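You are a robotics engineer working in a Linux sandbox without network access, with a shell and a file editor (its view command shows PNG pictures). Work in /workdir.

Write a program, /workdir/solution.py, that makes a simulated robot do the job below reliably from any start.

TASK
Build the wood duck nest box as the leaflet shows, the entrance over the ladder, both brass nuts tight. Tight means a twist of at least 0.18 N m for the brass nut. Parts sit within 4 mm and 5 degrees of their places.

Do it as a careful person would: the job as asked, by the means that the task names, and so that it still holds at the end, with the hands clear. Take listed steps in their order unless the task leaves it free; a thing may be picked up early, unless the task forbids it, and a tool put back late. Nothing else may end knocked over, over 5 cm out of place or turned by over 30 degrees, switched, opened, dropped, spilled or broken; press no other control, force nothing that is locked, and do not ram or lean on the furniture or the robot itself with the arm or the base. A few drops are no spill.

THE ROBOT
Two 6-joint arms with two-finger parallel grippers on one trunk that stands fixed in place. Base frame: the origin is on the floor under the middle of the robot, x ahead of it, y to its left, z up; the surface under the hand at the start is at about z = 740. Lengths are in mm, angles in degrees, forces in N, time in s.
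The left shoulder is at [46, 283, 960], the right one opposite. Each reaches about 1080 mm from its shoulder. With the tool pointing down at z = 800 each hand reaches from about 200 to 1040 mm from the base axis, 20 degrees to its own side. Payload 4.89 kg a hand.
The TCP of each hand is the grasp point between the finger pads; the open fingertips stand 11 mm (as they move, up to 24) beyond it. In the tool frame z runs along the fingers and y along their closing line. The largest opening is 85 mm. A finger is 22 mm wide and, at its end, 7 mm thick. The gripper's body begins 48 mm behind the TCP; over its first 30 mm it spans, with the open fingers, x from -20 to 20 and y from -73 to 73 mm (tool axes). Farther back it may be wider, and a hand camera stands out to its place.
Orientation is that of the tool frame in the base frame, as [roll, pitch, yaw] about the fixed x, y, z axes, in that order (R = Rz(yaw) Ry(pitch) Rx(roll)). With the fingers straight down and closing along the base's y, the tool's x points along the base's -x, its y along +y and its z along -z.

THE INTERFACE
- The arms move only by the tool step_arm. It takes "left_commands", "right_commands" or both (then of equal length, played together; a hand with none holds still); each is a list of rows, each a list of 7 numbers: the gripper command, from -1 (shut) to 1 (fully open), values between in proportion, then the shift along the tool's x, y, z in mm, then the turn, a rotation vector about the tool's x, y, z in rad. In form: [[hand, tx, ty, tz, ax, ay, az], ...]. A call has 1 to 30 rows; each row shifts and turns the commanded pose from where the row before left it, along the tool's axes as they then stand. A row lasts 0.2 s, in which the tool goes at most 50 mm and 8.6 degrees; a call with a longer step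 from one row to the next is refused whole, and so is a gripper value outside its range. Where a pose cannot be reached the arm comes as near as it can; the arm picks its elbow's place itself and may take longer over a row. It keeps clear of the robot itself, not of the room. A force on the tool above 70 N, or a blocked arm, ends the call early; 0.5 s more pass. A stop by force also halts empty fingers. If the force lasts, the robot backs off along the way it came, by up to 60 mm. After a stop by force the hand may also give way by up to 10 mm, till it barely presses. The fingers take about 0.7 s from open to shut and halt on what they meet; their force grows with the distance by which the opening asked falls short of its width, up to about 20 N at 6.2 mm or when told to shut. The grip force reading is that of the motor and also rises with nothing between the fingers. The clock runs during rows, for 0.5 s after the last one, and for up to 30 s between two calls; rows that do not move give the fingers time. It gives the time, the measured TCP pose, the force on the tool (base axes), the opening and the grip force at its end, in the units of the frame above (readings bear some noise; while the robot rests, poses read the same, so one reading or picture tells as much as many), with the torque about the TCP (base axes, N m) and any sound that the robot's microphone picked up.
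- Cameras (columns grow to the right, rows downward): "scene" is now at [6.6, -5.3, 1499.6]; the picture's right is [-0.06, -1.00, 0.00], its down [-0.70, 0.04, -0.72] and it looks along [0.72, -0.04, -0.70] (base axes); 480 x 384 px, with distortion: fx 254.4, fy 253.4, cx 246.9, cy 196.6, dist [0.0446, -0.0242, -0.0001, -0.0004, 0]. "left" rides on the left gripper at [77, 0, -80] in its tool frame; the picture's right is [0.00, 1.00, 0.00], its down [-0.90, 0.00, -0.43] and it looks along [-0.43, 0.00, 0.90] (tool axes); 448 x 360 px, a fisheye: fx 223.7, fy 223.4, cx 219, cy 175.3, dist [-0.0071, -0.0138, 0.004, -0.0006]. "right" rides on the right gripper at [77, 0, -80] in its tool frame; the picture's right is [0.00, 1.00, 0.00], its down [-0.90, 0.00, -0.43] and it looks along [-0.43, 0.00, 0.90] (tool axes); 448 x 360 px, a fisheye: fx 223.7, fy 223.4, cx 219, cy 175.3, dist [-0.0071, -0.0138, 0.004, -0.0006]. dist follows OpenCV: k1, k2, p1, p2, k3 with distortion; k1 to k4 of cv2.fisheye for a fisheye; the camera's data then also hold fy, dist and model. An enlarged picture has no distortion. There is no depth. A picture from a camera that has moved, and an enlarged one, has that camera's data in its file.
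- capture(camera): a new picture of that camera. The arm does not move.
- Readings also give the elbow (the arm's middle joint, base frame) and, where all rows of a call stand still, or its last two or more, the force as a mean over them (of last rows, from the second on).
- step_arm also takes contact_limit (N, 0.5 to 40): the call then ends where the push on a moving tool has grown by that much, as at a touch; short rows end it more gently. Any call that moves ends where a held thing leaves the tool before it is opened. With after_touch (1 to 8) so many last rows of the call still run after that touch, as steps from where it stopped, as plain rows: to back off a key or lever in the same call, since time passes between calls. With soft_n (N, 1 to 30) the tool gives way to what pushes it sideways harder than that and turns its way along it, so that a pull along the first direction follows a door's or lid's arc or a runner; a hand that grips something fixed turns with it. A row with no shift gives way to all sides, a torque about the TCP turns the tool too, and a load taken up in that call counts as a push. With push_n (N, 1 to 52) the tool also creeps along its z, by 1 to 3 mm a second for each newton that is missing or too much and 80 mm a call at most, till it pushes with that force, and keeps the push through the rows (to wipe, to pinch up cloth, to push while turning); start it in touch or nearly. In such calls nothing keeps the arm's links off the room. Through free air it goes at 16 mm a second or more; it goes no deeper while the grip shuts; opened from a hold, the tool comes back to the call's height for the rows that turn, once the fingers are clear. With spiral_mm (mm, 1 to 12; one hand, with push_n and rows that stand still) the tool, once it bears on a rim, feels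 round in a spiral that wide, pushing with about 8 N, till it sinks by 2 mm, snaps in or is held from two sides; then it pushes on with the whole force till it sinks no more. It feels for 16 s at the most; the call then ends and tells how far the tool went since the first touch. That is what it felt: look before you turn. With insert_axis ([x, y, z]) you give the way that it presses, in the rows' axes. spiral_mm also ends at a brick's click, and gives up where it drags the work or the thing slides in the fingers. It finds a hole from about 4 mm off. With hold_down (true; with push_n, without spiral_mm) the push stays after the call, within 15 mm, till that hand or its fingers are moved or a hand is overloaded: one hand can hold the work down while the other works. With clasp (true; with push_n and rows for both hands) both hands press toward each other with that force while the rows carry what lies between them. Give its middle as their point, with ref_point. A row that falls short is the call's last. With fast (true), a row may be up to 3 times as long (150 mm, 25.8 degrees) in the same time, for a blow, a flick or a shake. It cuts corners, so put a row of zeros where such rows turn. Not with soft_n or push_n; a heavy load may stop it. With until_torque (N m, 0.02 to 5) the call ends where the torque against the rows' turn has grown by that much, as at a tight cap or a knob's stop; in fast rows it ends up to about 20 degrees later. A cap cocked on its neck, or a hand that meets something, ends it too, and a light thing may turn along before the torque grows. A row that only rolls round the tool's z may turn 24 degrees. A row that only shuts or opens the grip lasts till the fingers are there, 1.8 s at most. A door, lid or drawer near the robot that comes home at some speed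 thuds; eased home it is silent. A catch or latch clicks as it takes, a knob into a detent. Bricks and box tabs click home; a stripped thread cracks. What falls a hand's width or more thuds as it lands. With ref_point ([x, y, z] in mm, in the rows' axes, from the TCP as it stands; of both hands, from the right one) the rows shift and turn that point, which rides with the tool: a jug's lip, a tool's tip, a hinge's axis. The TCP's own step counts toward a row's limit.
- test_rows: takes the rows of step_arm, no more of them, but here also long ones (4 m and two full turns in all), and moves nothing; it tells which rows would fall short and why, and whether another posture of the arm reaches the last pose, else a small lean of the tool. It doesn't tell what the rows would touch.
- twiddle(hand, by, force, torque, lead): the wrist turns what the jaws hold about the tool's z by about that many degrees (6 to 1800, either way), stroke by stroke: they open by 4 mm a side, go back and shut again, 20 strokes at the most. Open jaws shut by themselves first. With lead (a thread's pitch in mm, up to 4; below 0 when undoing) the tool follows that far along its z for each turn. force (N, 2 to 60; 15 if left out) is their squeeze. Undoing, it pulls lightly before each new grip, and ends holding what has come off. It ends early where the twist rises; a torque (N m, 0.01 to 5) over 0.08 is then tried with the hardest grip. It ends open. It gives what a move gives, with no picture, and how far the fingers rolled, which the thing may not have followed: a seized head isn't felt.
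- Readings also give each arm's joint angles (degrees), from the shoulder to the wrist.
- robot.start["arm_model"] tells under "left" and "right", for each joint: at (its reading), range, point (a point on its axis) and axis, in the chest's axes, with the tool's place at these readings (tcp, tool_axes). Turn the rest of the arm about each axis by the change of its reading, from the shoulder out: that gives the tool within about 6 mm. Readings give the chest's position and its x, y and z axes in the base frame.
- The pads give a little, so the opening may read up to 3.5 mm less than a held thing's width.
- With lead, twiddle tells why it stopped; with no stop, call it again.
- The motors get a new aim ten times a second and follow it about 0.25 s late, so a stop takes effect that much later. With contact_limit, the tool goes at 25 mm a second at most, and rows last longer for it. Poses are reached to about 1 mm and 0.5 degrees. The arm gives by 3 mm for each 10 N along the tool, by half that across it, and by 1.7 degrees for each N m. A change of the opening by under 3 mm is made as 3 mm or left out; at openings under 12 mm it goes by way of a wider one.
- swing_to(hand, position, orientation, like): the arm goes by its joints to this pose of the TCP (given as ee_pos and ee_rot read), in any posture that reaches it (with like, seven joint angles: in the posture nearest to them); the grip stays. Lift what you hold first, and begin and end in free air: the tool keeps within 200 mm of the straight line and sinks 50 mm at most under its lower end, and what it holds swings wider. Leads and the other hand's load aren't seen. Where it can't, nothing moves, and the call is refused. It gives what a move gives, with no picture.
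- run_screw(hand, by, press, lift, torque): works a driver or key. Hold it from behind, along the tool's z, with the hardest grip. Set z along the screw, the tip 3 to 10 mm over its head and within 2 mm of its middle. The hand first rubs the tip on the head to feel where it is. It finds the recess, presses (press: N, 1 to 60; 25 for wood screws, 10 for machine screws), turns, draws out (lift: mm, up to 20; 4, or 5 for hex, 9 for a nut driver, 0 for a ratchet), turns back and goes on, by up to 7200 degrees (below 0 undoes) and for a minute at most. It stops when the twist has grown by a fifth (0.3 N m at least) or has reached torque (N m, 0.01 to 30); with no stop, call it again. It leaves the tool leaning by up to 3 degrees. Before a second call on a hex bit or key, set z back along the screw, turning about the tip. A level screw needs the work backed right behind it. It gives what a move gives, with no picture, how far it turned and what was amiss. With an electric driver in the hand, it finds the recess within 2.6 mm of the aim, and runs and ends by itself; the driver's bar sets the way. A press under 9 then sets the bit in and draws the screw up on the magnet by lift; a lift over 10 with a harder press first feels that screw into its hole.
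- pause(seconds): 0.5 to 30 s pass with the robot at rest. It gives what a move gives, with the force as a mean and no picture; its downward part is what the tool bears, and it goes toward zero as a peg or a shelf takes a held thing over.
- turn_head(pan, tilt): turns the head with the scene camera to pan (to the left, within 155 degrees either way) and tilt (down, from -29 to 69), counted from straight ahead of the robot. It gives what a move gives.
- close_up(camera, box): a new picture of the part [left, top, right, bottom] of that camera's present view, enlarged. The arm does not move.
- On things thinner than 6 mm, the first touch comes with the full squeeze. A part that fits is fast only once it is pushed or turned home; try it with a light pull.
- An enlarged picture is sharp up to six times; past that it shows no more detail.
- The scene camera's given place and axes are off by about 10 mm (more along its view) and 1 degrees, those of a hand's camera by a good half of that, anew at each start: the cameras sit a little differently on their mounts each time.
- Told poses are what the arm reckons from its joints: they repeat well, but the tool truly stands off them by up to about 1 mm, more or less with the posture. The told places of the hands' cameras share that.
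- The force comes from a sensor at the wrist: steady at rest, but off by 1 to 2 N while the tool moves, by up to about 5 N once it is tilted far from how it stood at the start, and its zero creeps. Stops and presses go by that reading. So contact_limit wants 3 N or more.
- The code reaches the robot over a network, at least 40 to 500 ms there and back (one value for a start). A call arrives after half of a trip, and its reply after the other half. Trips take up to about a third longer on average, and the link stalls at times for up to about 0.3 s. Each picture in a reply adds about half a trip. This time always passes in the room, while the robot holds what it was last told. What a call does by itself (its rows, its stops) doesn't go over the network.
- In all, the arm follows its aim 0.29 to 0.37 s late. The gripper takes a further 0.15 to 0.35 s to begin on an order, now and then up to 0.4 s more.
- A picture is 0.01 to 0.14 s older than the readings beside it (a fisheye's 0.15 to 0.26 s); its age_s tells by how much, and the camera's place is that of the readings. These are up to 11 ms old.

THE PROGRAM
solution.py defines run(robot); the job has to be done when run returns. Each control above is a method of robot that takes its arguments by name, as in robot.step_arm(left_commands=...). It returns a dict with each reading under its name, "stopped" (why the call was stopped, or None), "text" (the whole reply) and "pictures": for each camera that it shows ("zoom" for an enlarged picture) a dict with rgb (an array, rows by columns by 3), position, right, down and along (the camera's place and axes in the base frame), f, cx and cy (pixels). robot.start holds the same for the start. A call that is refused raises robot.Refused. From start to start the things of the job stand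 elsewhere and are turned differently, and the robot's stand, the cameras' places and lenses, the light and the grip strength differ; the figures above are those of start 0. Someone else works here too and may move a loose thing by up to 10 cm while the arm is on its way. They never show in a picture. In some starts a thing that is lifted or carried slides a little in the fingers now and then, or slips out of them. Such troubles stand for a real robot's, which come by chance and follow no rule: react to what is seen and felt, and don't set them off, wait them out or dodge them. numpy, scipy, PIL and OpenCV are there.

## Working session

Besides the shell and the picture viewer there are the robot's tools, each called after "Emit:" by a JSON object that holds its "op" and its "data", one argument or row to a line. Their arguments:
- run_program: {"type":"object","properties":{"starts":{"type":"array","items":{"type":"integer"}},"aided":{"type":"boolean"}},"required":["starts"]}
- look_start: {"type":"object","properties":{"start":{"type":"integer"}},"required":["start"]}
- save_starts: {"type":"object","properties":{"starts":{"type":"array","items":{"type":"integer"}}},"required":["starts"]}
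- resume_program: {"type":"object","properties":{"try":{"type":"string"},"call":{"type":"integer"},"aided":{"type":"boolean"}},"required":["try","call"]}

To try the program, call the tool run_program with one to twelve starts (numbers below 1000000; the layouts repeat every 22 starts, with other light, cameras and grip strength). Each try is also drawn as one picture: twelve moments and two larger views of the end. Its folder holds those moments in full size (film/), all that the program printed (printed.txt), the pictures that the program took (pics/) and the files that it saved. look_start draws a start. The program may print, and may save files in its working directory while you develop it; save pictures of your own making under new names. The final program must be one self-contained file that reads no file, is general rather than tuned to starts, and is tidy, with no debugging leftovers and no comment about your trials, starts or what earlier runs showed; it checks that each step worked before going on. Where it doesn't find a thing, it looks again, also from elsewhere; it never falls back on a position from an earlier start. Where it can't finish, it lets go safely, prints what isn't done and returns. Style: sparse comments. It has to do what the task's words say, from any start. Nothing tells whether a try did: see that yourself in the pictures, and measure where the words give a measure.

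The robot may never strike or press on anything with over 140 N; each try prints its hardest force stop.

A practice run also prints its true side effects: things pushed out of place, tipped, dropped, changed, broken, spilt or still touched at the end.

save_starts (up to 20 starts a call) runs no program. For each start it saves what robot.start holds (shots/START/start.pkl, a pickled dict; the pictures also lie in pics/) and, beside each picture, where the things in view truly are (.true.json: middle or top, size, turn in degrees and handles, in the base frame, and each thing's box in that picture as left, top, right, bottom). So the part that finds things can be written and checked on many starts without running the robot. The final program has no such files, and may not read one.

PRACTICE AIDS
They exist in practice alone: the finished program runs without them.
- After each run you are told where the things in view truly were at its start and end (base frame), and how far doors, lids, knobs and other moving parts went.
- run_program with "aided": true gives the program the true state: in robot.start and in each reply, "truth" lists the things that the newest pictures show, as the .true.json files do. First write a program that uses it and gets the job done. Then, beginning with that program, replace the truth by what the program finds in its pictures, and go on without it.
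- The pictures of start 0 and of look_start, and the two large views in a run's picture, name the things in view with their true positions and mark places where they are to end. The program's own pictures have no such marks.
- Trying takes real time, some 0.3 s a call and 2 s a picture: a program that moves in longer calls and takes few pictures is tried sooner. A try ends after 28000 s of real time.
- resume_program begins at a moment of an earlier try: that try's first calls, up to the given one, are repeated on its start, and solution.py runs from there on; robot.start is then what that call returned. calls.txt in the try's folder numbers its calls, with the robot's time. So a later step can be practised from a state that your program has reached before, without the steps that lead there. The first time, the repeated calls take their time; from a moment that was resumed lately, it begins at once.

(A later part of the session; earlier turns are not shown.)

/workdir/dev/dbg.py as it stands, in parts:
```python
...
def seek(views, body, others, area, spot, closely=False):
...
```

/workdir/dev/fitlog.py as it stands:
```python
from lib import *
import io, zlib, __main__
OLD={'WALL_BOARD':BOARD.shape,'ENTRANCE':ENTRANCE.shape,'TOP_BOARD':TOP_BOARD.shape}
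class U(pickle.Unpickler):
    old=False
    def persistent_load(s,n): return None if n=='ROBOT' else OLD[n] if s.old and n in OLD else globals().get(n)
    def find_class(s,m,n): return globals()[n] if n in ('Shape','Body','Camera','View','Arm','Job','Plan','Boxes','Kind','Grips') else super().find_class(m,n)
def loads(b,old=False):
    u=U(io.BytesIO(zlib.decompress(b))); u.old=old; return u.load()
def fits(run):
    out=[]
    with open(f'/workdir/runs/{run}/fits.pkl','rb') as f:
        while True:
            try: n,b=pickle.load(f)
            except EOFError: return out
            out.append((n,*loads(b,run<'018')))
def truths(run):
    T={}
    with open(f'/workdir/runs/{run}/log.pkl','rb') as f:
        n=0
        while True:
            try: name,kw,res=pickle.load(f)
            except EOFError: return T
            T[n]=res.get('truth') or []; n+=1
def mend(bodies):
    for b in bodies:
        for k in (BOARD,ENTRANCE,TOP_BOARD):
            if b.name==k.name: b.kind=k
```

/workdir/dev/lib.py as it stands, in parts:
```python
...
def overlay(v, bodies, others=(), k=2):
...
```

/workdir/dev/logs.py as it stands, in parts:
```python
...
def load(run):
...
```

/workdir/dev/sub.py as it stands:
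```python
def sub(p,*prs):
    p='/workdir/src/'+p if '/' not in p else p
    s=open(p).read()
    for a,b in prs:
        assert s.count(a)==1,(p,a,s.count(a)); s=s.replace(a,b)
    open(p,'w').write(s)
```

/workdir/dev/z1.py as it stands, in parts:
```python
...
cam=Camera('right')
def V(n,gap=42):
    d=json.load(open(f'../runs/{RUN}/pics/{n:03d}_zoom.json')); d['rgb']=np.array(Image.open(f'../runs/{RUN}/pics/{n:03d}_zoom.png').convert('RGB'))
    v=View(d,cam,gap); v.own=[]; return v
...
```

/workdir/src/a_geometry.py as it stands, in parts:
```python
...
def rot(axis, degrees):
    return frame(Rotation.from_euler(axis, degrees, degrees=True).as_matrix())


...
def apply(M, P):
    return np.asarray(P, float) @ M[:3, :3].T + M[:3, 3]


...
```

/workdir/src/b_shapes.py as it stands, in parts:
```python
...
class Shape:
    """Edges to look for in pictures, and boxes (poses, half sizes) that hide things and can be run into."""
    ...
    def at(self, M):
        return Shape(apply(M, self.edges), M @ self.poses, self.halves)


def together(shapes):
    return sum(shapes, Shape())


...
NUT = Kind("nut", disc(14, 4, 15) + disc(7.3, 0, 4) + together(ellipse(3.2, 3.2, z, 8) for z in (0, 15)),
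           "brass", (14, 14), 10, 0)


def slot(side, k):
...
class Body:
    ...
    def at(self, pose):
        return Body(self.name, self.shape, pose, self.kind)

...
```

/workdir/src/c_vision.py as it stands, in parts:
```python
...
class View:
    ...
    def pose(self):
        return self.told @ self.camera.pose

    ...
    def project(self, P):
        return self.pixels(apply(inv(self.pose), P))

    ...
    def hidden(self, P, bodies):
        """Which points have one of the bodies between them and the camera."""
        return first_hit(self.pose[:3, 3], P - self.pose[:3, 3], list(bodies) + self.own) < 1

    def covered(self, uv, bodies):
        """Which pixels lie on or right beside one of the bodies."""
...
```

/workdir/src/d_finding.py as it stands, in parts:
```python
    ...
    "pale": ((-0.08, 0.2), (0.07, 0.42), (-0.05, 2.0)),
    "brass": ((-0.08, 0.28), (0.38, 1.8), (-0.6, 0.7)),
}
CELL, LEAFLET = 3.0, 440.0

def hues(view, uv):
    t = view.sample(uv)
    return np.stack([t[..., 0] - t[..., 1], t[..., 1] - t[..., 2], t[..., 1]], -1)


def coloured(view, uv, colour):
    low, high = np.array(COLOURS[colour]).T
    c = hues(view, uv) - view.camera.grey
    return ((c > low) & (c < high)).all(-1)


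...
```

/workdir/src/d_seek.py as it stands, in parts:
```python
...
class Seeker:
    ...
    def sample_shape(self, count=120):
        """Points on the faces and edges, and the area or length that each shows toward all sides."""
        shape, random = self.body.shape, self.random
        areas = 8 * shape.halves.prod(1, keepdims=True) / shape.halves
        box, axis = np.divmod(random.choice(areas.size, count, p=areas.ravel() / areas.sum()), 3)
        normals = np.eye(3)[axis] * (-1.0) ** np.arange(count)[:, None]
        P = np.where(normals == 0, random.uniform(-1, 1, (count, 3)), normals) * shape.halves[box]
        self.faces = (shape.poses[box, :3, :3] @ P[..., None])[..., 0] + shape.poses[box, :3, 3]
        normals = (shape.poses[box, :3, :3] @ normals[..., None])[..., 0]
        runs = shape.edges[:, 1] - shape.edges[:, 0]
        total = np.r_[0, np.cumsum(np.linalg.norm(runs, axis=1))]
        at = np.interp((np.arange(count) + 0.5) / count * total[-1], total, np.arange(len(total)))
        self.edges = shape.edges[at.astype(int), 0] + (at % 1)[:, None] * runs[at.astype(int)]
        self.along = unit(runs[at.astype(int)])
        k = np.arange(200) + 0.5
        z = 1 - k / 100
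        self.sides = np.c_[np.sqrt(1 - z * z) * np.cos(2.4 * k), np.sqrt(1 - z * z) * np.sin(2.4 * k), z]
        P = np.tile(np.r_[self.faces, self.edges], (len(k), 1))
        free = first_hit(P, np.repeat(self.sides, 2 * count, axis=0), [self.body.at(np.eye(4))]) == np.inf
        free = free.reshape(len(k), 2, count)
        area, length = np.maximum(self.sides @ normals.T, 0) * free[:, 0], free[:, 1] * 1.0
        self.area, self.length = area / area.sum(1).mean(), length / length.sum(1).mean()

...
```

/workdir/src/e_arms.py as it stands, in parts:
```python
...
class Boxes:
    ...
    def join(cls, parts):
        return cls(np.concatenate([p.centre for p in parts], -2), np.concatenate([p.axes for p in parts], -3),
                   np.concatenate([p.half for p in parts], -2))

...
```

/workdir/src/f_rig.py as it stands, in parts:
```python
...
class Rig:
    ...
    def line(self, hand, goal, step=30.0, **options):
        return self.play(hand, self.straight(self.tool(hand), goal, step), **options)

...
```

View /workdir/dev/v/a.png

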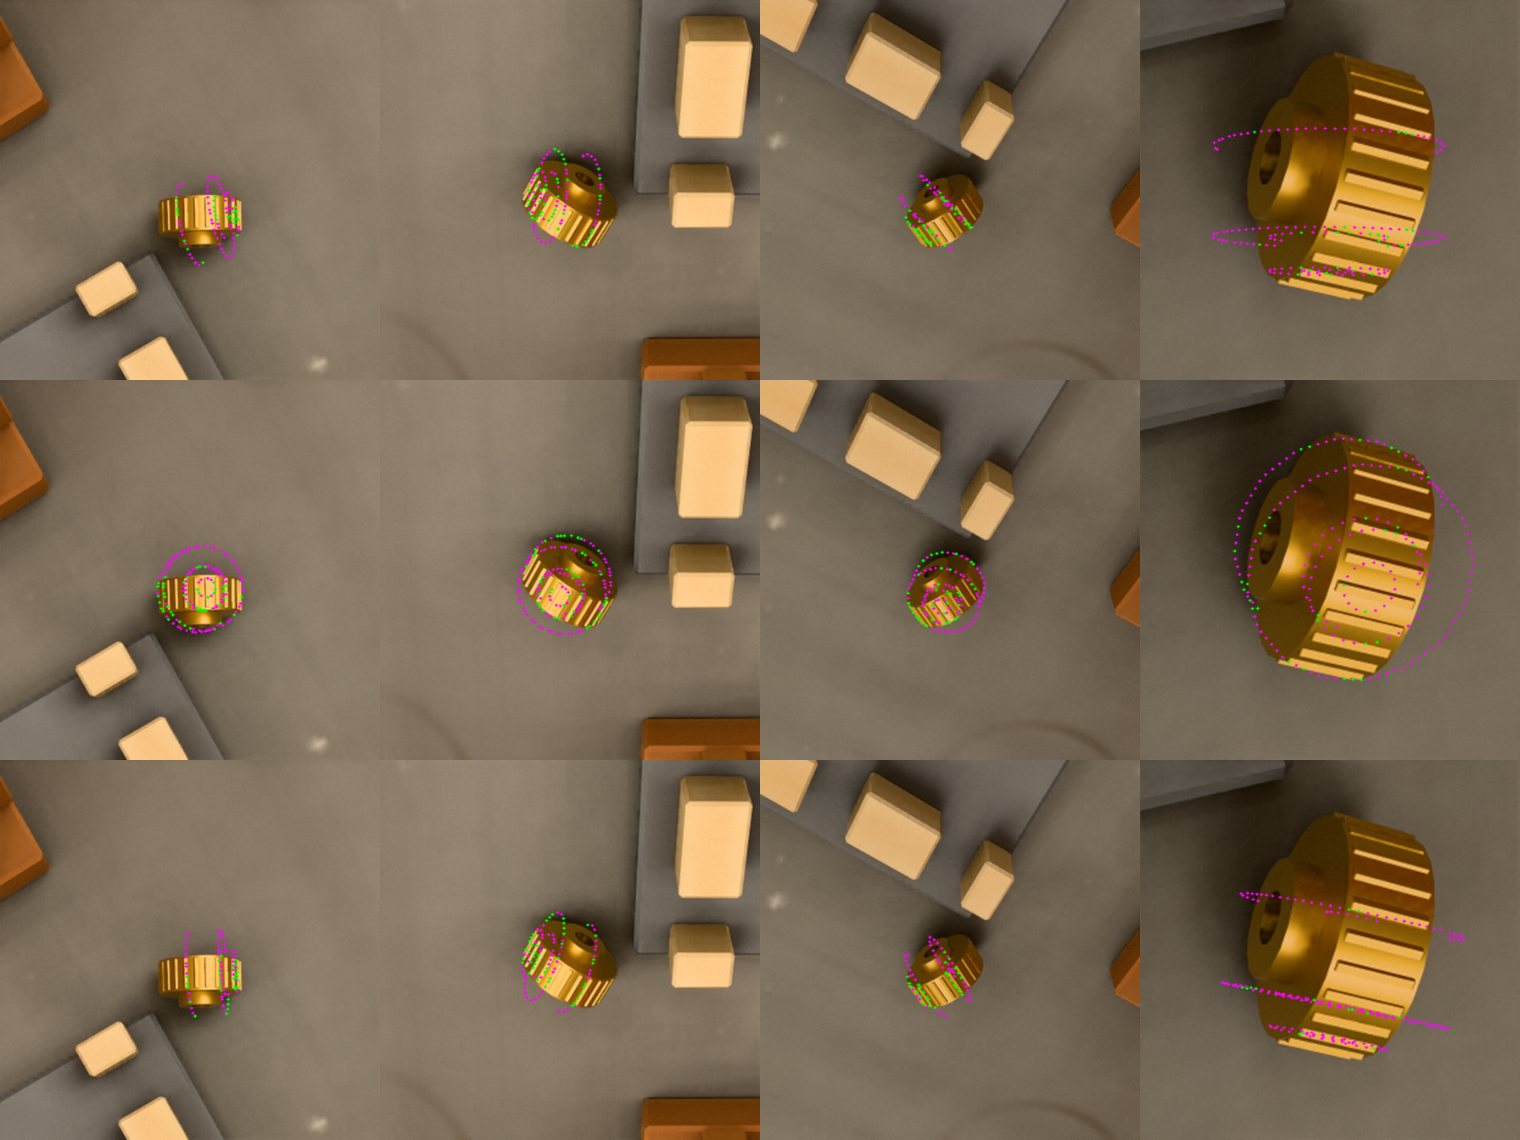

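```bash
cd /workdir/dev; cat > plot.py <<'EOF'
import numpy as np, cv2
def scatter(x,y,col,xl,yl,S=300,step=0.2):
    im=np.full((S,S,3),255,np.uint8)
    f=lambda v,l:((v-l[0])/(l[1]-l[0])*(S-1))
    for g in np.arange(-2,2.01,step):
        k=(0,0,0) if abs(g)<1e-6 else (215,215,215)
        cv2.line(im,(int(f(g,xl)),0),(int(f(g,xl)),S),k); cv2.line(im,(0,S-1-int(f(g,yl))),(S,S-1-int(f(g,yl))),k)
    a=np.clip(f(x,xl),0,S-1).astype(int); b=S-1-np.clip(f(y,yl),0,S-1).astype(int)
    im[b,a]=col; return im
EOF
cat > z3.py <<'EOF'
from z1 import *
from plot import scatter
cols=[]
for k,n in enumerate((441,443,445,447,69)):
    v=V(n); h,w=v.rgb.shape[:2]; uv=np.stack(np.meshgrid(np.arange(w),np.arange(h)),-1)
    m=coloured(v,uv,'brass'); im=v.rgb.copy(); im[m]=(0,255,0)
    c=(hues(v,uv)-cam.grey).reshape(-1,3); col=v.rgb.reshape(-1,3)
    cols.append(np.vstack([cv2.resize(im,(300,300)),scatter(c[:,0],c[:,1],col,(-.2,.8),(-.2,1.8)),scatter(c[:,2],c[:,1],col,(-1.6,.8),(-.2,1.8))]))
cv2.imwrite('v/a.png',np.hstack(cols)[...,::-1])
EOF
python z3.py
```

```text
[ 729.87 -333.17 1187.53]
[ 739.09 -334.23  740.  ] [ 0.3  -0.07 12.89  0.22 -0.04 -0.08]
```

View /workdir/dev/v/a.png

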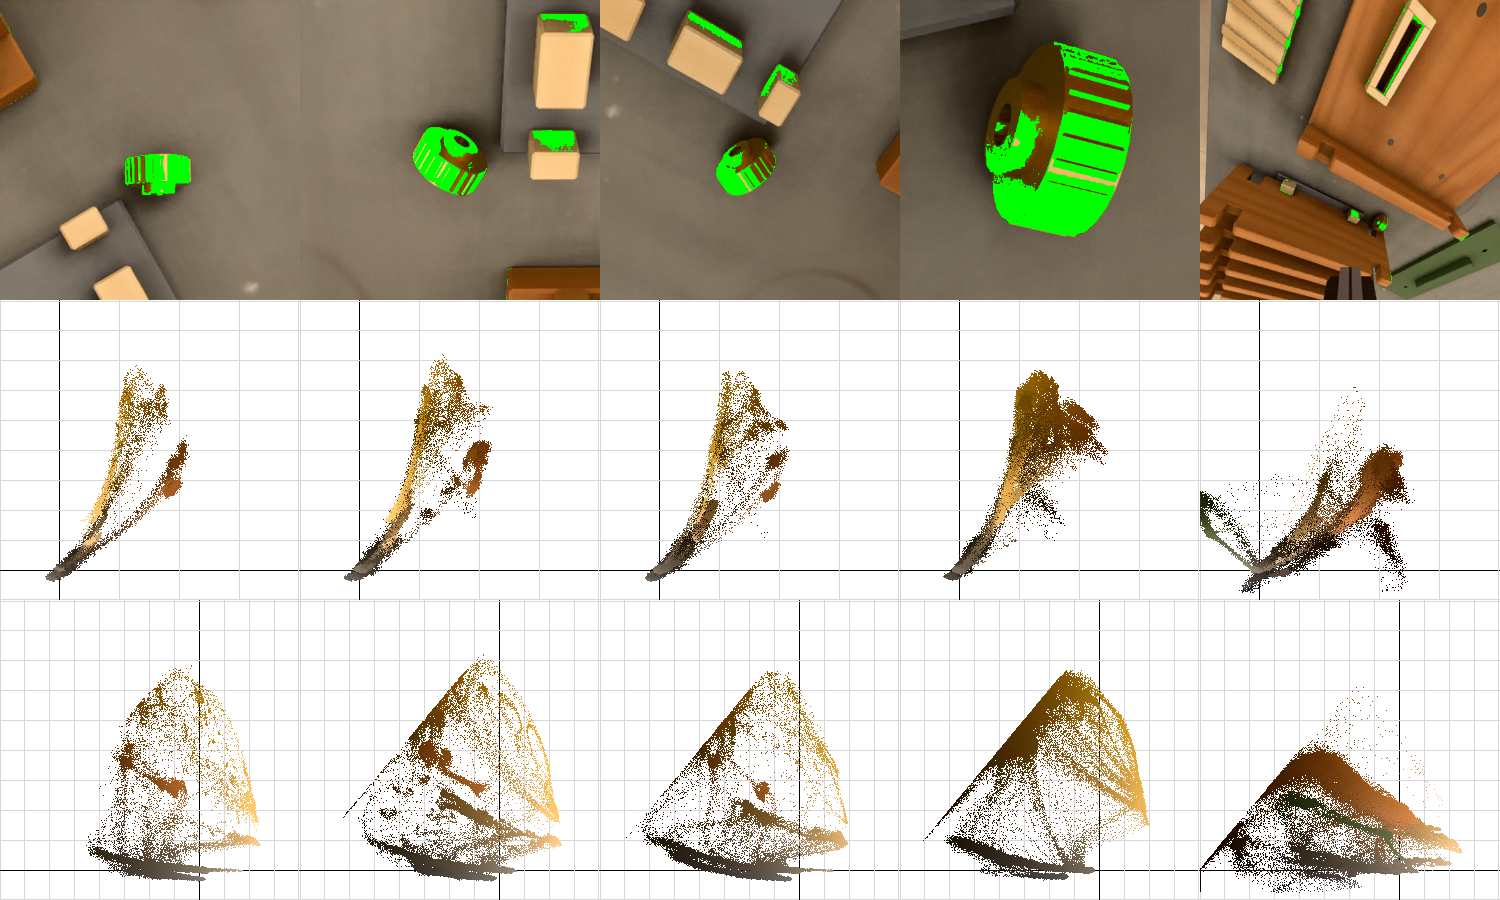

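```bash
cd /workdir/dev; cat > z4.py <<'EOF'
from fitlog import *
import re
out=[]
for f in sorted(glob.glob('../runs/02*/printed.txt')):
    run=f.split('/')[2]
    for l in open(f):
        if 'SEEK nut' in l:
            n=int(l.split()[0])
            try: views,body,others,area,spot=loads(open(f'../runs/{run}/seek{n}.bin','rb').read())
            except Exception as e: print(run,n,'ERR',type(e).__name__); continue
            close=views[0].focal[0]>700
            out.append((run,n,close,'True' in l,l.split(' z ')[1].strip()))
print(len(out))
import collections
by=collections.defaultdict(list)
for r in out: by[r[0]].append(f"{r[1]}{'c' if r[2] else ''}{'+' if r[3] else '-'}"+(f"{float(r[4].strip('[]').split()[2]):.1f}" if r[3] else ''))
for k,v in by.items(): print(k,' '.join(v))
pickle.dump(out,open('nutseeks.pkl','wb'))
EOF
python z4.py | cut -c1-260
```

```text
193
020_start72 28+1.0 34c+1.0 47+1.0 53c+1.0
020_start73 316+1.0 322c+1.0 351- 358+-1.0 366c- 372- 379- 386- 393- 400- 406- 413- 419-
020_start79 320+1.0 326c+1.0
020_start80 42+1.0 48c+1.0
020_start81 43+1.0 49c+1.0
023_start73 317+1.0 323c+1.0
024_start82 49- 55- 61- 67- 74- 81- 89- 96- 103- 109+0.9 115c-
024_start83 50+1.0 56c+-1.0 413+1.0 420c- 427+0.0 434c+0.0 441+0.0 448c+0.0
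024_start85 28- 35+1.0 41c+1.0 70+1.0 76c+-1.0 82+-1.0 88c+-1.0 94+-1.0 100c+-1.0 106+-1.0 112c+-1.0 118+1.0 124c+-1.0 130+1.0 136c+-1.0 142+-1.0 148c+-1.0 154+-1.0 160c+-1.0 476- 483- 489+-0.1 495c+0.0
024_start88 36+1.0 42c+1.0
024_start89 47+1.0 54c+1.0 70+1.0 76c+-1.0
024_start90 405+1.0 411c+1.0
024_start92 28+1.0 34c+1.0
024_start93 51+1.0 57c+1.0 63+0.9 69c+1.0 75+0.9 81c+1.0 87+1.0 93c+1.0 99+0.9 105c+1.0 111+0.9 117c+1.0 123+1.0 129c+1.0 135+0.9 141c+1.0
024_start94 39+1.0 45c+1.0
025_start102 37- 43+1.0 49c+0.5 55+0.5 61c+0.5 67+0.5 73c+0.5 79+0.5 85c+0.5 398+1.0 404c+1.0
025_start107 442+0.9 448c+-1.0 462+1.0 468c+-1.0
025_start98 48+1.0 54c+1.0
025_start99 466+1.0 472c+1.0
026_start110 39+1.0 45c+-1.0 51+1.0 57c+-1.0 63+-1.0 69c+-1.0 75+-1.0 81c+-1.0
026_start111 39+1.0 45c+1.0
026_start112 39- 45- 51- 57- 65- 74- 81- 87- 93- 99-
026_start113 39+-1.0 45c+-1.0 63+0.2 69c+0.0
026_start114 38+1.0 44c+1.0
026_start115 38+1.0 44c+1.0
026_start116 39+1.0 45c+-1.0 51+1.0 57c+-1.0 63+1.0 69c+-1.0 75+1.0 81c+-1.0
026_start117 39+1.0 45c+-1.0 52+1.0 59c+-1.0 66+1.0 73c+-1.0 80+1.0 87c+-1.0
026_start118 38+1.0 44c+-1.0 50+1.0 56c+-1.0 62+-1.0 68c+-1.0 74+1.0 80c+-1.0
026_start119 38- 45- 51- 59+-0.4 65c- 71- 78- 85- 92- 99- 105-
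026_start120 39+1.0 45c+1.0 59+1.0 65c+1.0
026_start121 39- 45- 51- 58- 65- 72- 79- 86- 92- 99-
027_start128 38+1.0 44c+1.0
```

```bash
cd /workdir/dev; cat > z5.py <<'EOF'
from fitlog import *
from multiprocessing import Pool
L=[r for r in pickle.load(open('nutseeks.pkl','rb')) if r[2]]
def one(r):
    views,body,others,area,spot=loads(open(f'../runs/{r[0]}/seek{r[1]}.bin','rb').read())
    body.shape=NUT.shape
    t=time.time(); ok=seek(views,body,others,area,spot,True)
    return r[:2],(ok,body.pose,time.time()-t)
if __name__=='__main__':
    with Pool(2) as p: res=dict(p.map(one,L))
    pickle.dump(res,open(sys.argv[1],'wb')); print(len(res),sum(r[0] for r in res.values()),np.mean([r[2] for r in res.values()]))
EOF
cat > z6.py <<'EOF'
from fitlog import *
res=pickle.load(open(sys.argv[1],'rb')); keys=list(res)
if len(sys.argv)>2 and sys.argv[2].endswith('pkl'):
    old=pickle.load(open(sys.argv[2],'rb'))
    keys=[k for k in keys if old[k][0]!=res[k][0] or old[k][1][:3,2]@res[k][1][:3,2]<.99 or np.linalg.norm(old[k][1][:3,3]-res[k][1][:3,3])>1.5]
elif len(sys.argv)>2: keys=keys[int(sys.argv[2]):int(sys.argv[3])]
tiles=[]
for k in keys:
    views,body,others,area,spot=loads(open(f'../runs/{k[0]}/seek{k[1]}.bin','rb').read()); body.shape=NUT.shape
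    ok,body.pose,_=res[k]; row=[]
    for v in views:
        im=overlay(v,[body],others,1); c=v.project(apply(body.pose,body.centre)); s=v.focal[0]*22/np.linalg.norm(v.pose[:3,3]-body.pose[:3,3])
        row.append(cv2.resize(cv2.getRectSubPix(im,(int(2*s),int(2*s)),tuple(map(float,c))),(125,125),interpolation=cv2.INTER_AREA))
    row+=[row[0]*0]*(3-len(row)); t=np.hstack(row)
    cv2.putText(t,f'{k[0][2:].replace("_start"," ")}:{k[1]} {"+" if ok else "NO"} {body.pose[2,2]:.2f}',(2,12),0,.42,(255,255,255),1); tiles.append(t)
print(len(tiles))
tiles+=[tiles[0]*0]*(-len(tiles)%4)
cv2.imwrite('v/a.png',np.vstack([np.hstack(tiles[i:i+4]) for i in range(0,len(tiles),4)]))
EOF
OMP_NUM_THREADS=1 OPENBLAS_NUM_THREADS=1 python z5.py n_old.pkl; python z6.py n_old.pkl 0 36; cp v/a.png v/b.png; python z6.py n_old.pkl 36 99
```

```text
71 68 6.315239167549241
36
35
```

View /workdir/dev/v/b.png

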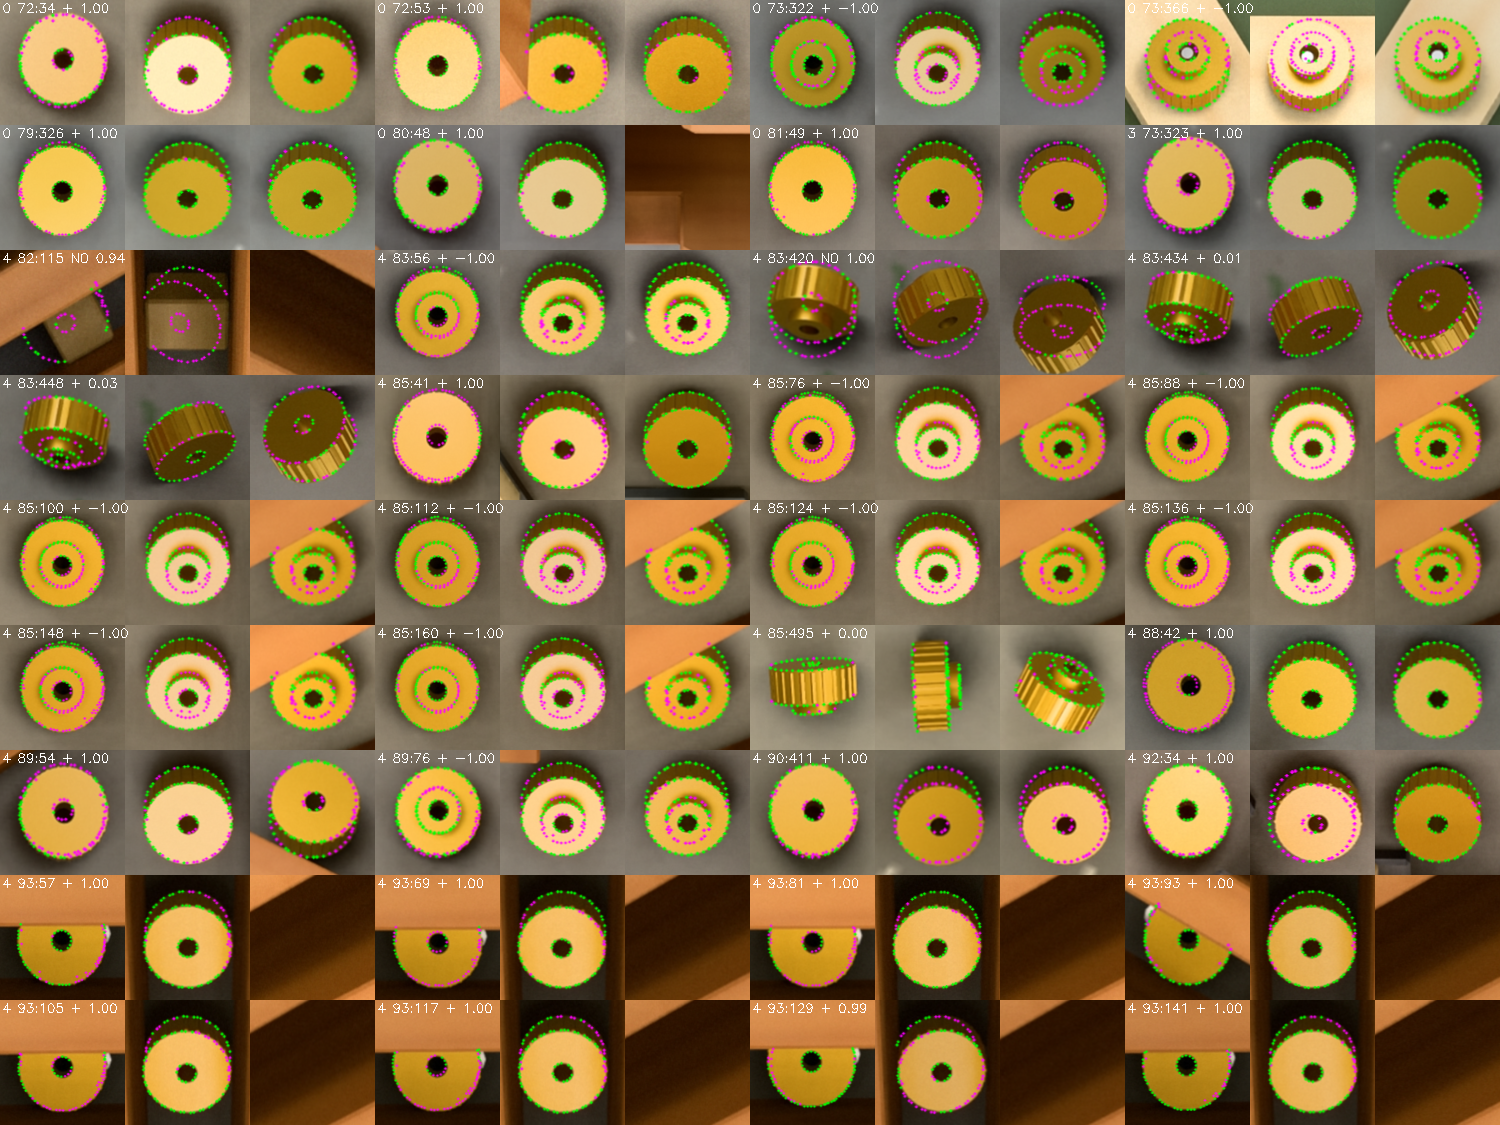

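View /workdir/dev/v/a.png

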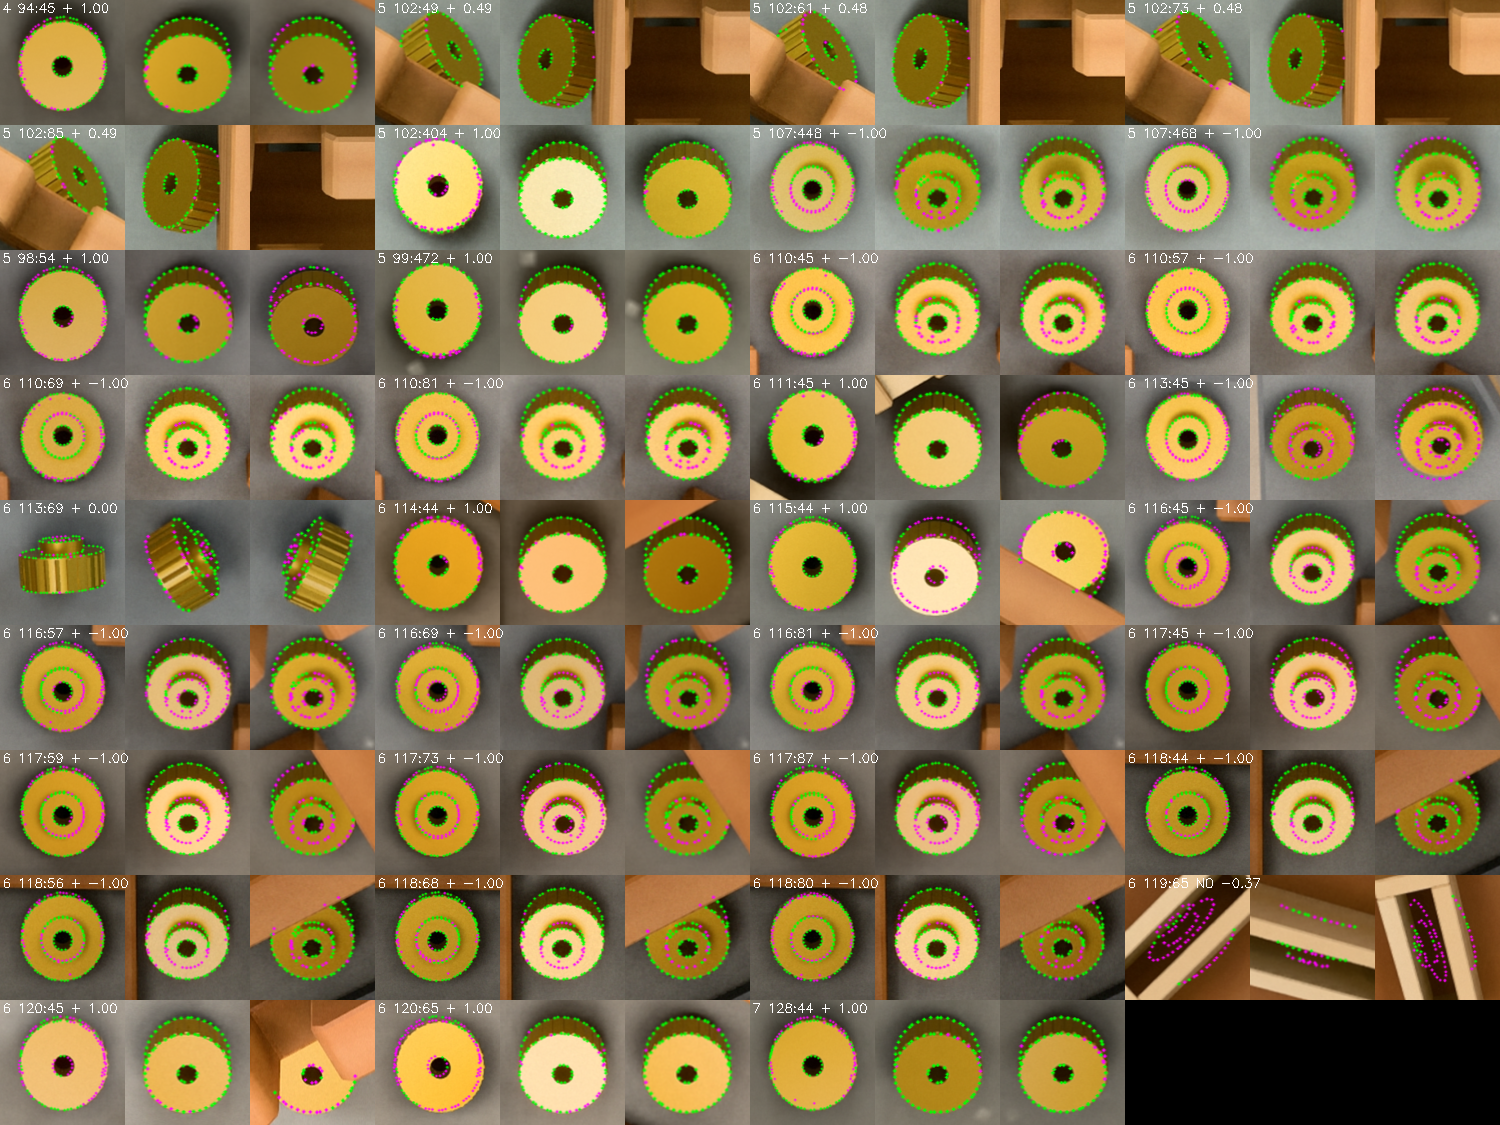

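```bash
cd /workdir/dev; cat > z7.py <<'EOF'
from fitlog import *
from plot import scatter
res=pickle.load(open('n_old.pkl','rb')); A=[];B=[];seen=set()
for k,(ok,pose,_) in res.items():
    key=(k[0],round(pose[2,2]))
    if not ok or key in seen: continue
    seen.add(key)
    views,body,others,area,spot=loads(open(f'../runs/{k[0]}/seek{k[1]}.bin','rb').read()); body.shape=NUT.shape; body.pose=pose
    for v in views:
        h,w=v.rgb.shape[:2]; uv=np.stack(np.meshgrid(np.arange(w),np.arange(h)),-1); v.own=[]
        m=v.covered(uv,[body]).astype(np.uint8); c=hues(v,uv)-v.camera.grey
        P=apply(pose,NUT.shape.edges.reshape(-1,3))
        if not v.hidden(P,others).any():
            i=cv2.erode(m,np.ones((9,9)))>0; A.append(np.c_[c[i],v.rgb[i]][::3])
        o=cv2.dilate(m,np.ones((15,15)))==0; B.append(np.c_[c[o],v.rgb[o]][::40])
for r in pickle.load(open('nutseeks.pkl','rb'))[::3]:
    if r[2]: continue
    views,body,others,area,spot=loads(open(f'../runs/{r[0]}/seek{r[1]}.bin','rb').read())
    for v in views:
        h,w=v.rgb.shape[:2]; uv=np.stack(np.meshgrid(np.arange(w),np.arange(h)),-1)
        B.append(np.c_[(hues(v,uv)-v.camera.grey).reshape(-1,3),v.rgb.reshape(-1,3)][::41])
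A=np.concatenate(A);B=np.concatenate(B); np.savez('brass.npz',A=A,B=B); print(len(A),len(B))
R=np.random.default_rng(0); A=R.permutation(A)[:60000]; B=R.permutation(B)[:200000]
cv2.imwrite('v/a.png',np.vstack([np.hstack([scatter(c[:,0],c[:,1],c[:,3:],(-.2,.8),(-.2,1.8),500),scatter(c[:,2],c[:,1],c[:,3:],(-1.6,.8),(-.2,1.8),500),scatter(c[:,2],c[:,1]-1.7*c[:,0],c[:,3:],(-1.6,.8),(-.6,1.4),500)]) for c in (A,B)])[...,::-1])
EOF
python z7.py
```

```text
213746 1069701
```

View /workdir/dev/v/a.png

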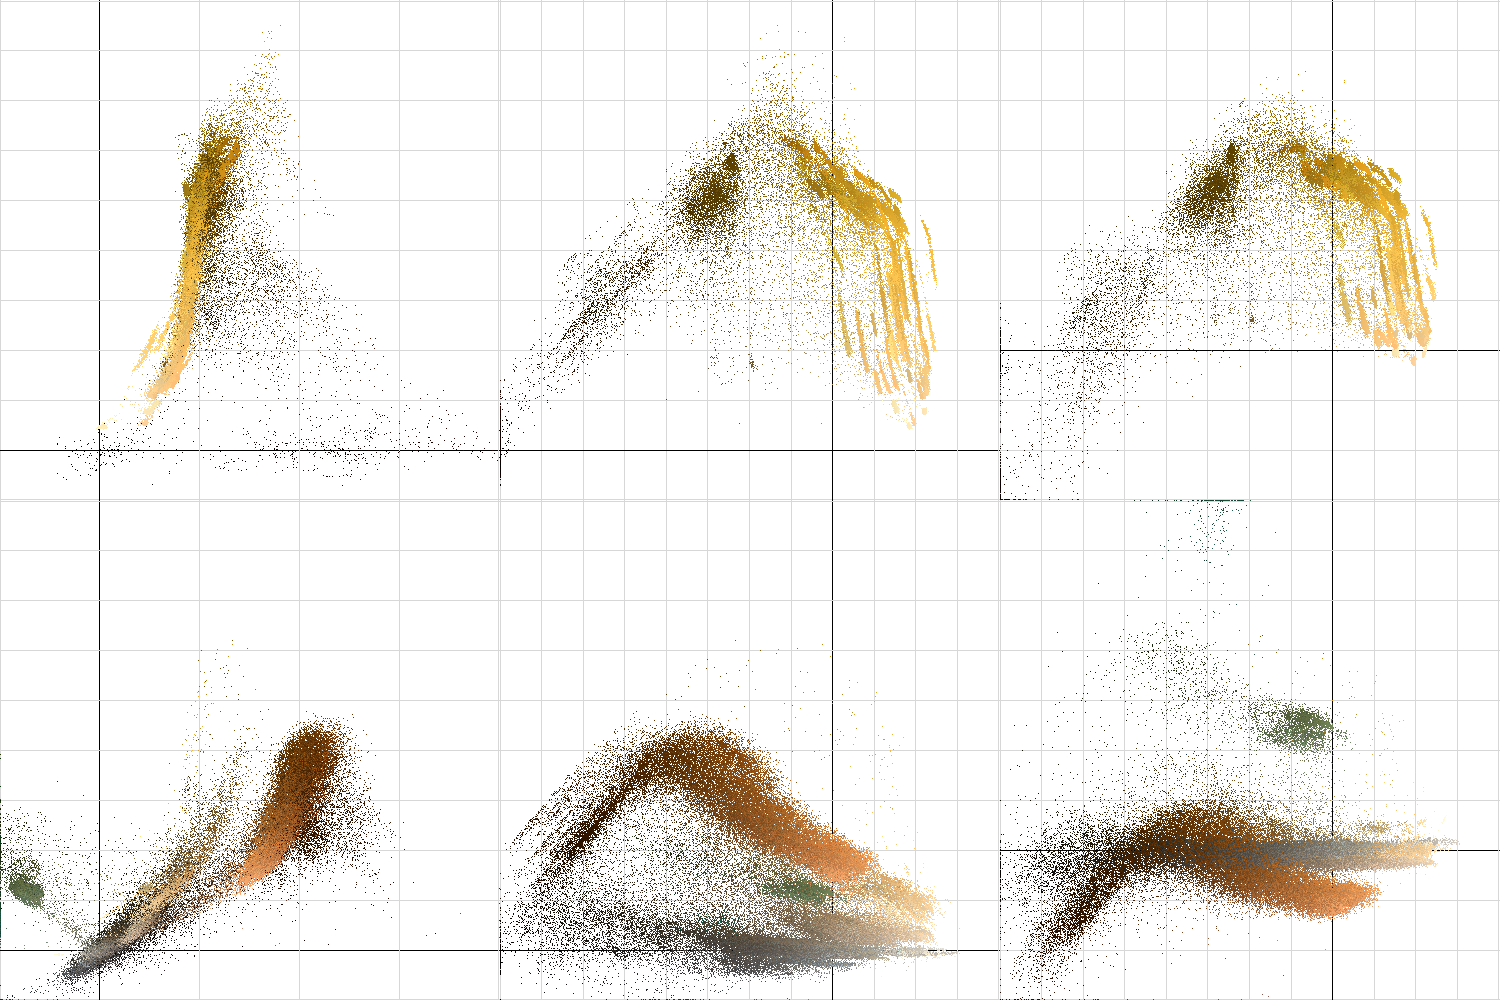

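```bash
cd /workdir/dev; cat > z8.py <<'EOF'
import numpy as np
d=np.load('brass.npz'); A,B=d['A'],d['B']
def rep(name,f): print(f'{name:40s} recall {f(A).mean():.3f} dark {f(A[A[:,2]<-.3]).mean():.3f} fp {f(B).mean()*1000:.2f} permille')
box=lambda c,r:((c[:,:3]>np.array(r)[:,0])&(c[:,:3]<np.array(r)[:,1])).all(1)
rep('old',lambda c:box(c,((-0.08, 0.28), (0.38, 1.8), (-0.6, 0.7))))
for t in (.1,.15,.2,.25):
  for k in (0,.2,.3):
    rep(f'{t} {k}',lambda c:box(c,((-0.08, 0.45), (0.38, 1.8), (-1.2, 0.7)))&(c[:,1]-1.7*c[:,0]+k*c[:,2]>t))
EOF
python z8.py
```

```text
old                                      recall 0.727 dark 0.464 fp 6.86 permille
0.1 0                                    recall 0.789 dark 0.817 fp 17.51 permille
0.1 0.2                                  recall 0.777 dark 0.733 fp 3.04 permille
0.1 0.3                                  recall 0.771 dark 0.702 fp 1.82 permille
0.15 0                                   recall 0.753 dark 0.796 fp 7.34 permille
0.15 0.2                                 recall 0.767 dark 0.711 fp 1.78 permille
0.15 0.3                                 recall 0.766 dark 0.684 fp 1.12 permille
0.2 0                                    recall 0.713 dark 0.769 fp 3.13 permille
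0.2 0.2                                  recall 0.738 dark 0.692 fp 1.16 permille
0.2 0.3                                  recall 0.745 dark 0.666 fp 0.89 permille
0.25 0                                   recall 0.663 dark 0.743 fp 1.94 permille
0.25 0.2                                 recall 0.696 dark 0.672 fp 0.83 permille
0.25 0.3                                 recall 0.713 dark 0.644 fp 0.76 permille
```

```bash
cd /workdir/dev; cat > /tmp/e1.py <<'EOF'
from sub import sub
sub('d_finding.py',
('''    "brass": ((-0.08, 0.28), (0.38, 1.8), (-0.6, 0.7)),
}
''','''    "brass": ((-0.08, 0.45), (0.38, 1.8), (-1.2, 0.7)),
}
YELLOWNESS = (-1.7, 1.0, 0.2)  # tells shaded brass from wood
'''),
('''    return ((c > low) & (c < high)).all(-1)
''','''    return ((c > low) & (c < high)).all(-1) & ((c @ YELLOWNESS > 0.15) | (colour != "brass"))
'''))
sub('b_shapes.py',
('''           "brass", (14, 14), 10, 0)
''','''           "brass", (14, 14), 10, 0)
KNURL = together(Shape([((14, 0, 5), (14, 0, 14))]).at(rot("z", turn)) for turn in range(0, 360, 15))
'''))
sub('d_seek.py',
('''        shape, random = self.body.shape, self.random
''','''        shape, random = self.body.shape + (KNURL if self.body.kind is NUT else Shape()), self.random
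'''))
EOF
PYTHONPATH=. python /tmp/e1.py; python z1.py; OMP_NUM_THREADS=1 OPENBLAS_NUM_THREADS=1 python z5.py n_new.pkl; cp v/a.png v/b.png; python z6.py n_new.pkl n_old.pkl
```

```text
[ 729.87 -333.17 1187.53]
[ 739.09 -334.23  740.  ] [ 0.3  -0.07 12.89  0.22 -0.04 -0.08]
True [ 832.89 -183.95  755.17] [0.47 0.88 0.01] 4.586340665817261
(0.8928571428571429, 168)
True [ 832.86 -183.85  754.82] [0.47 0.88 0.  ] 4.491501092910767
True [ 832.86 -183.74  754.93] [0.47 0.88 0.01] 4.43307089805603
(0.9272727272727272, 165)
71 64 6.236143447983433
9
```

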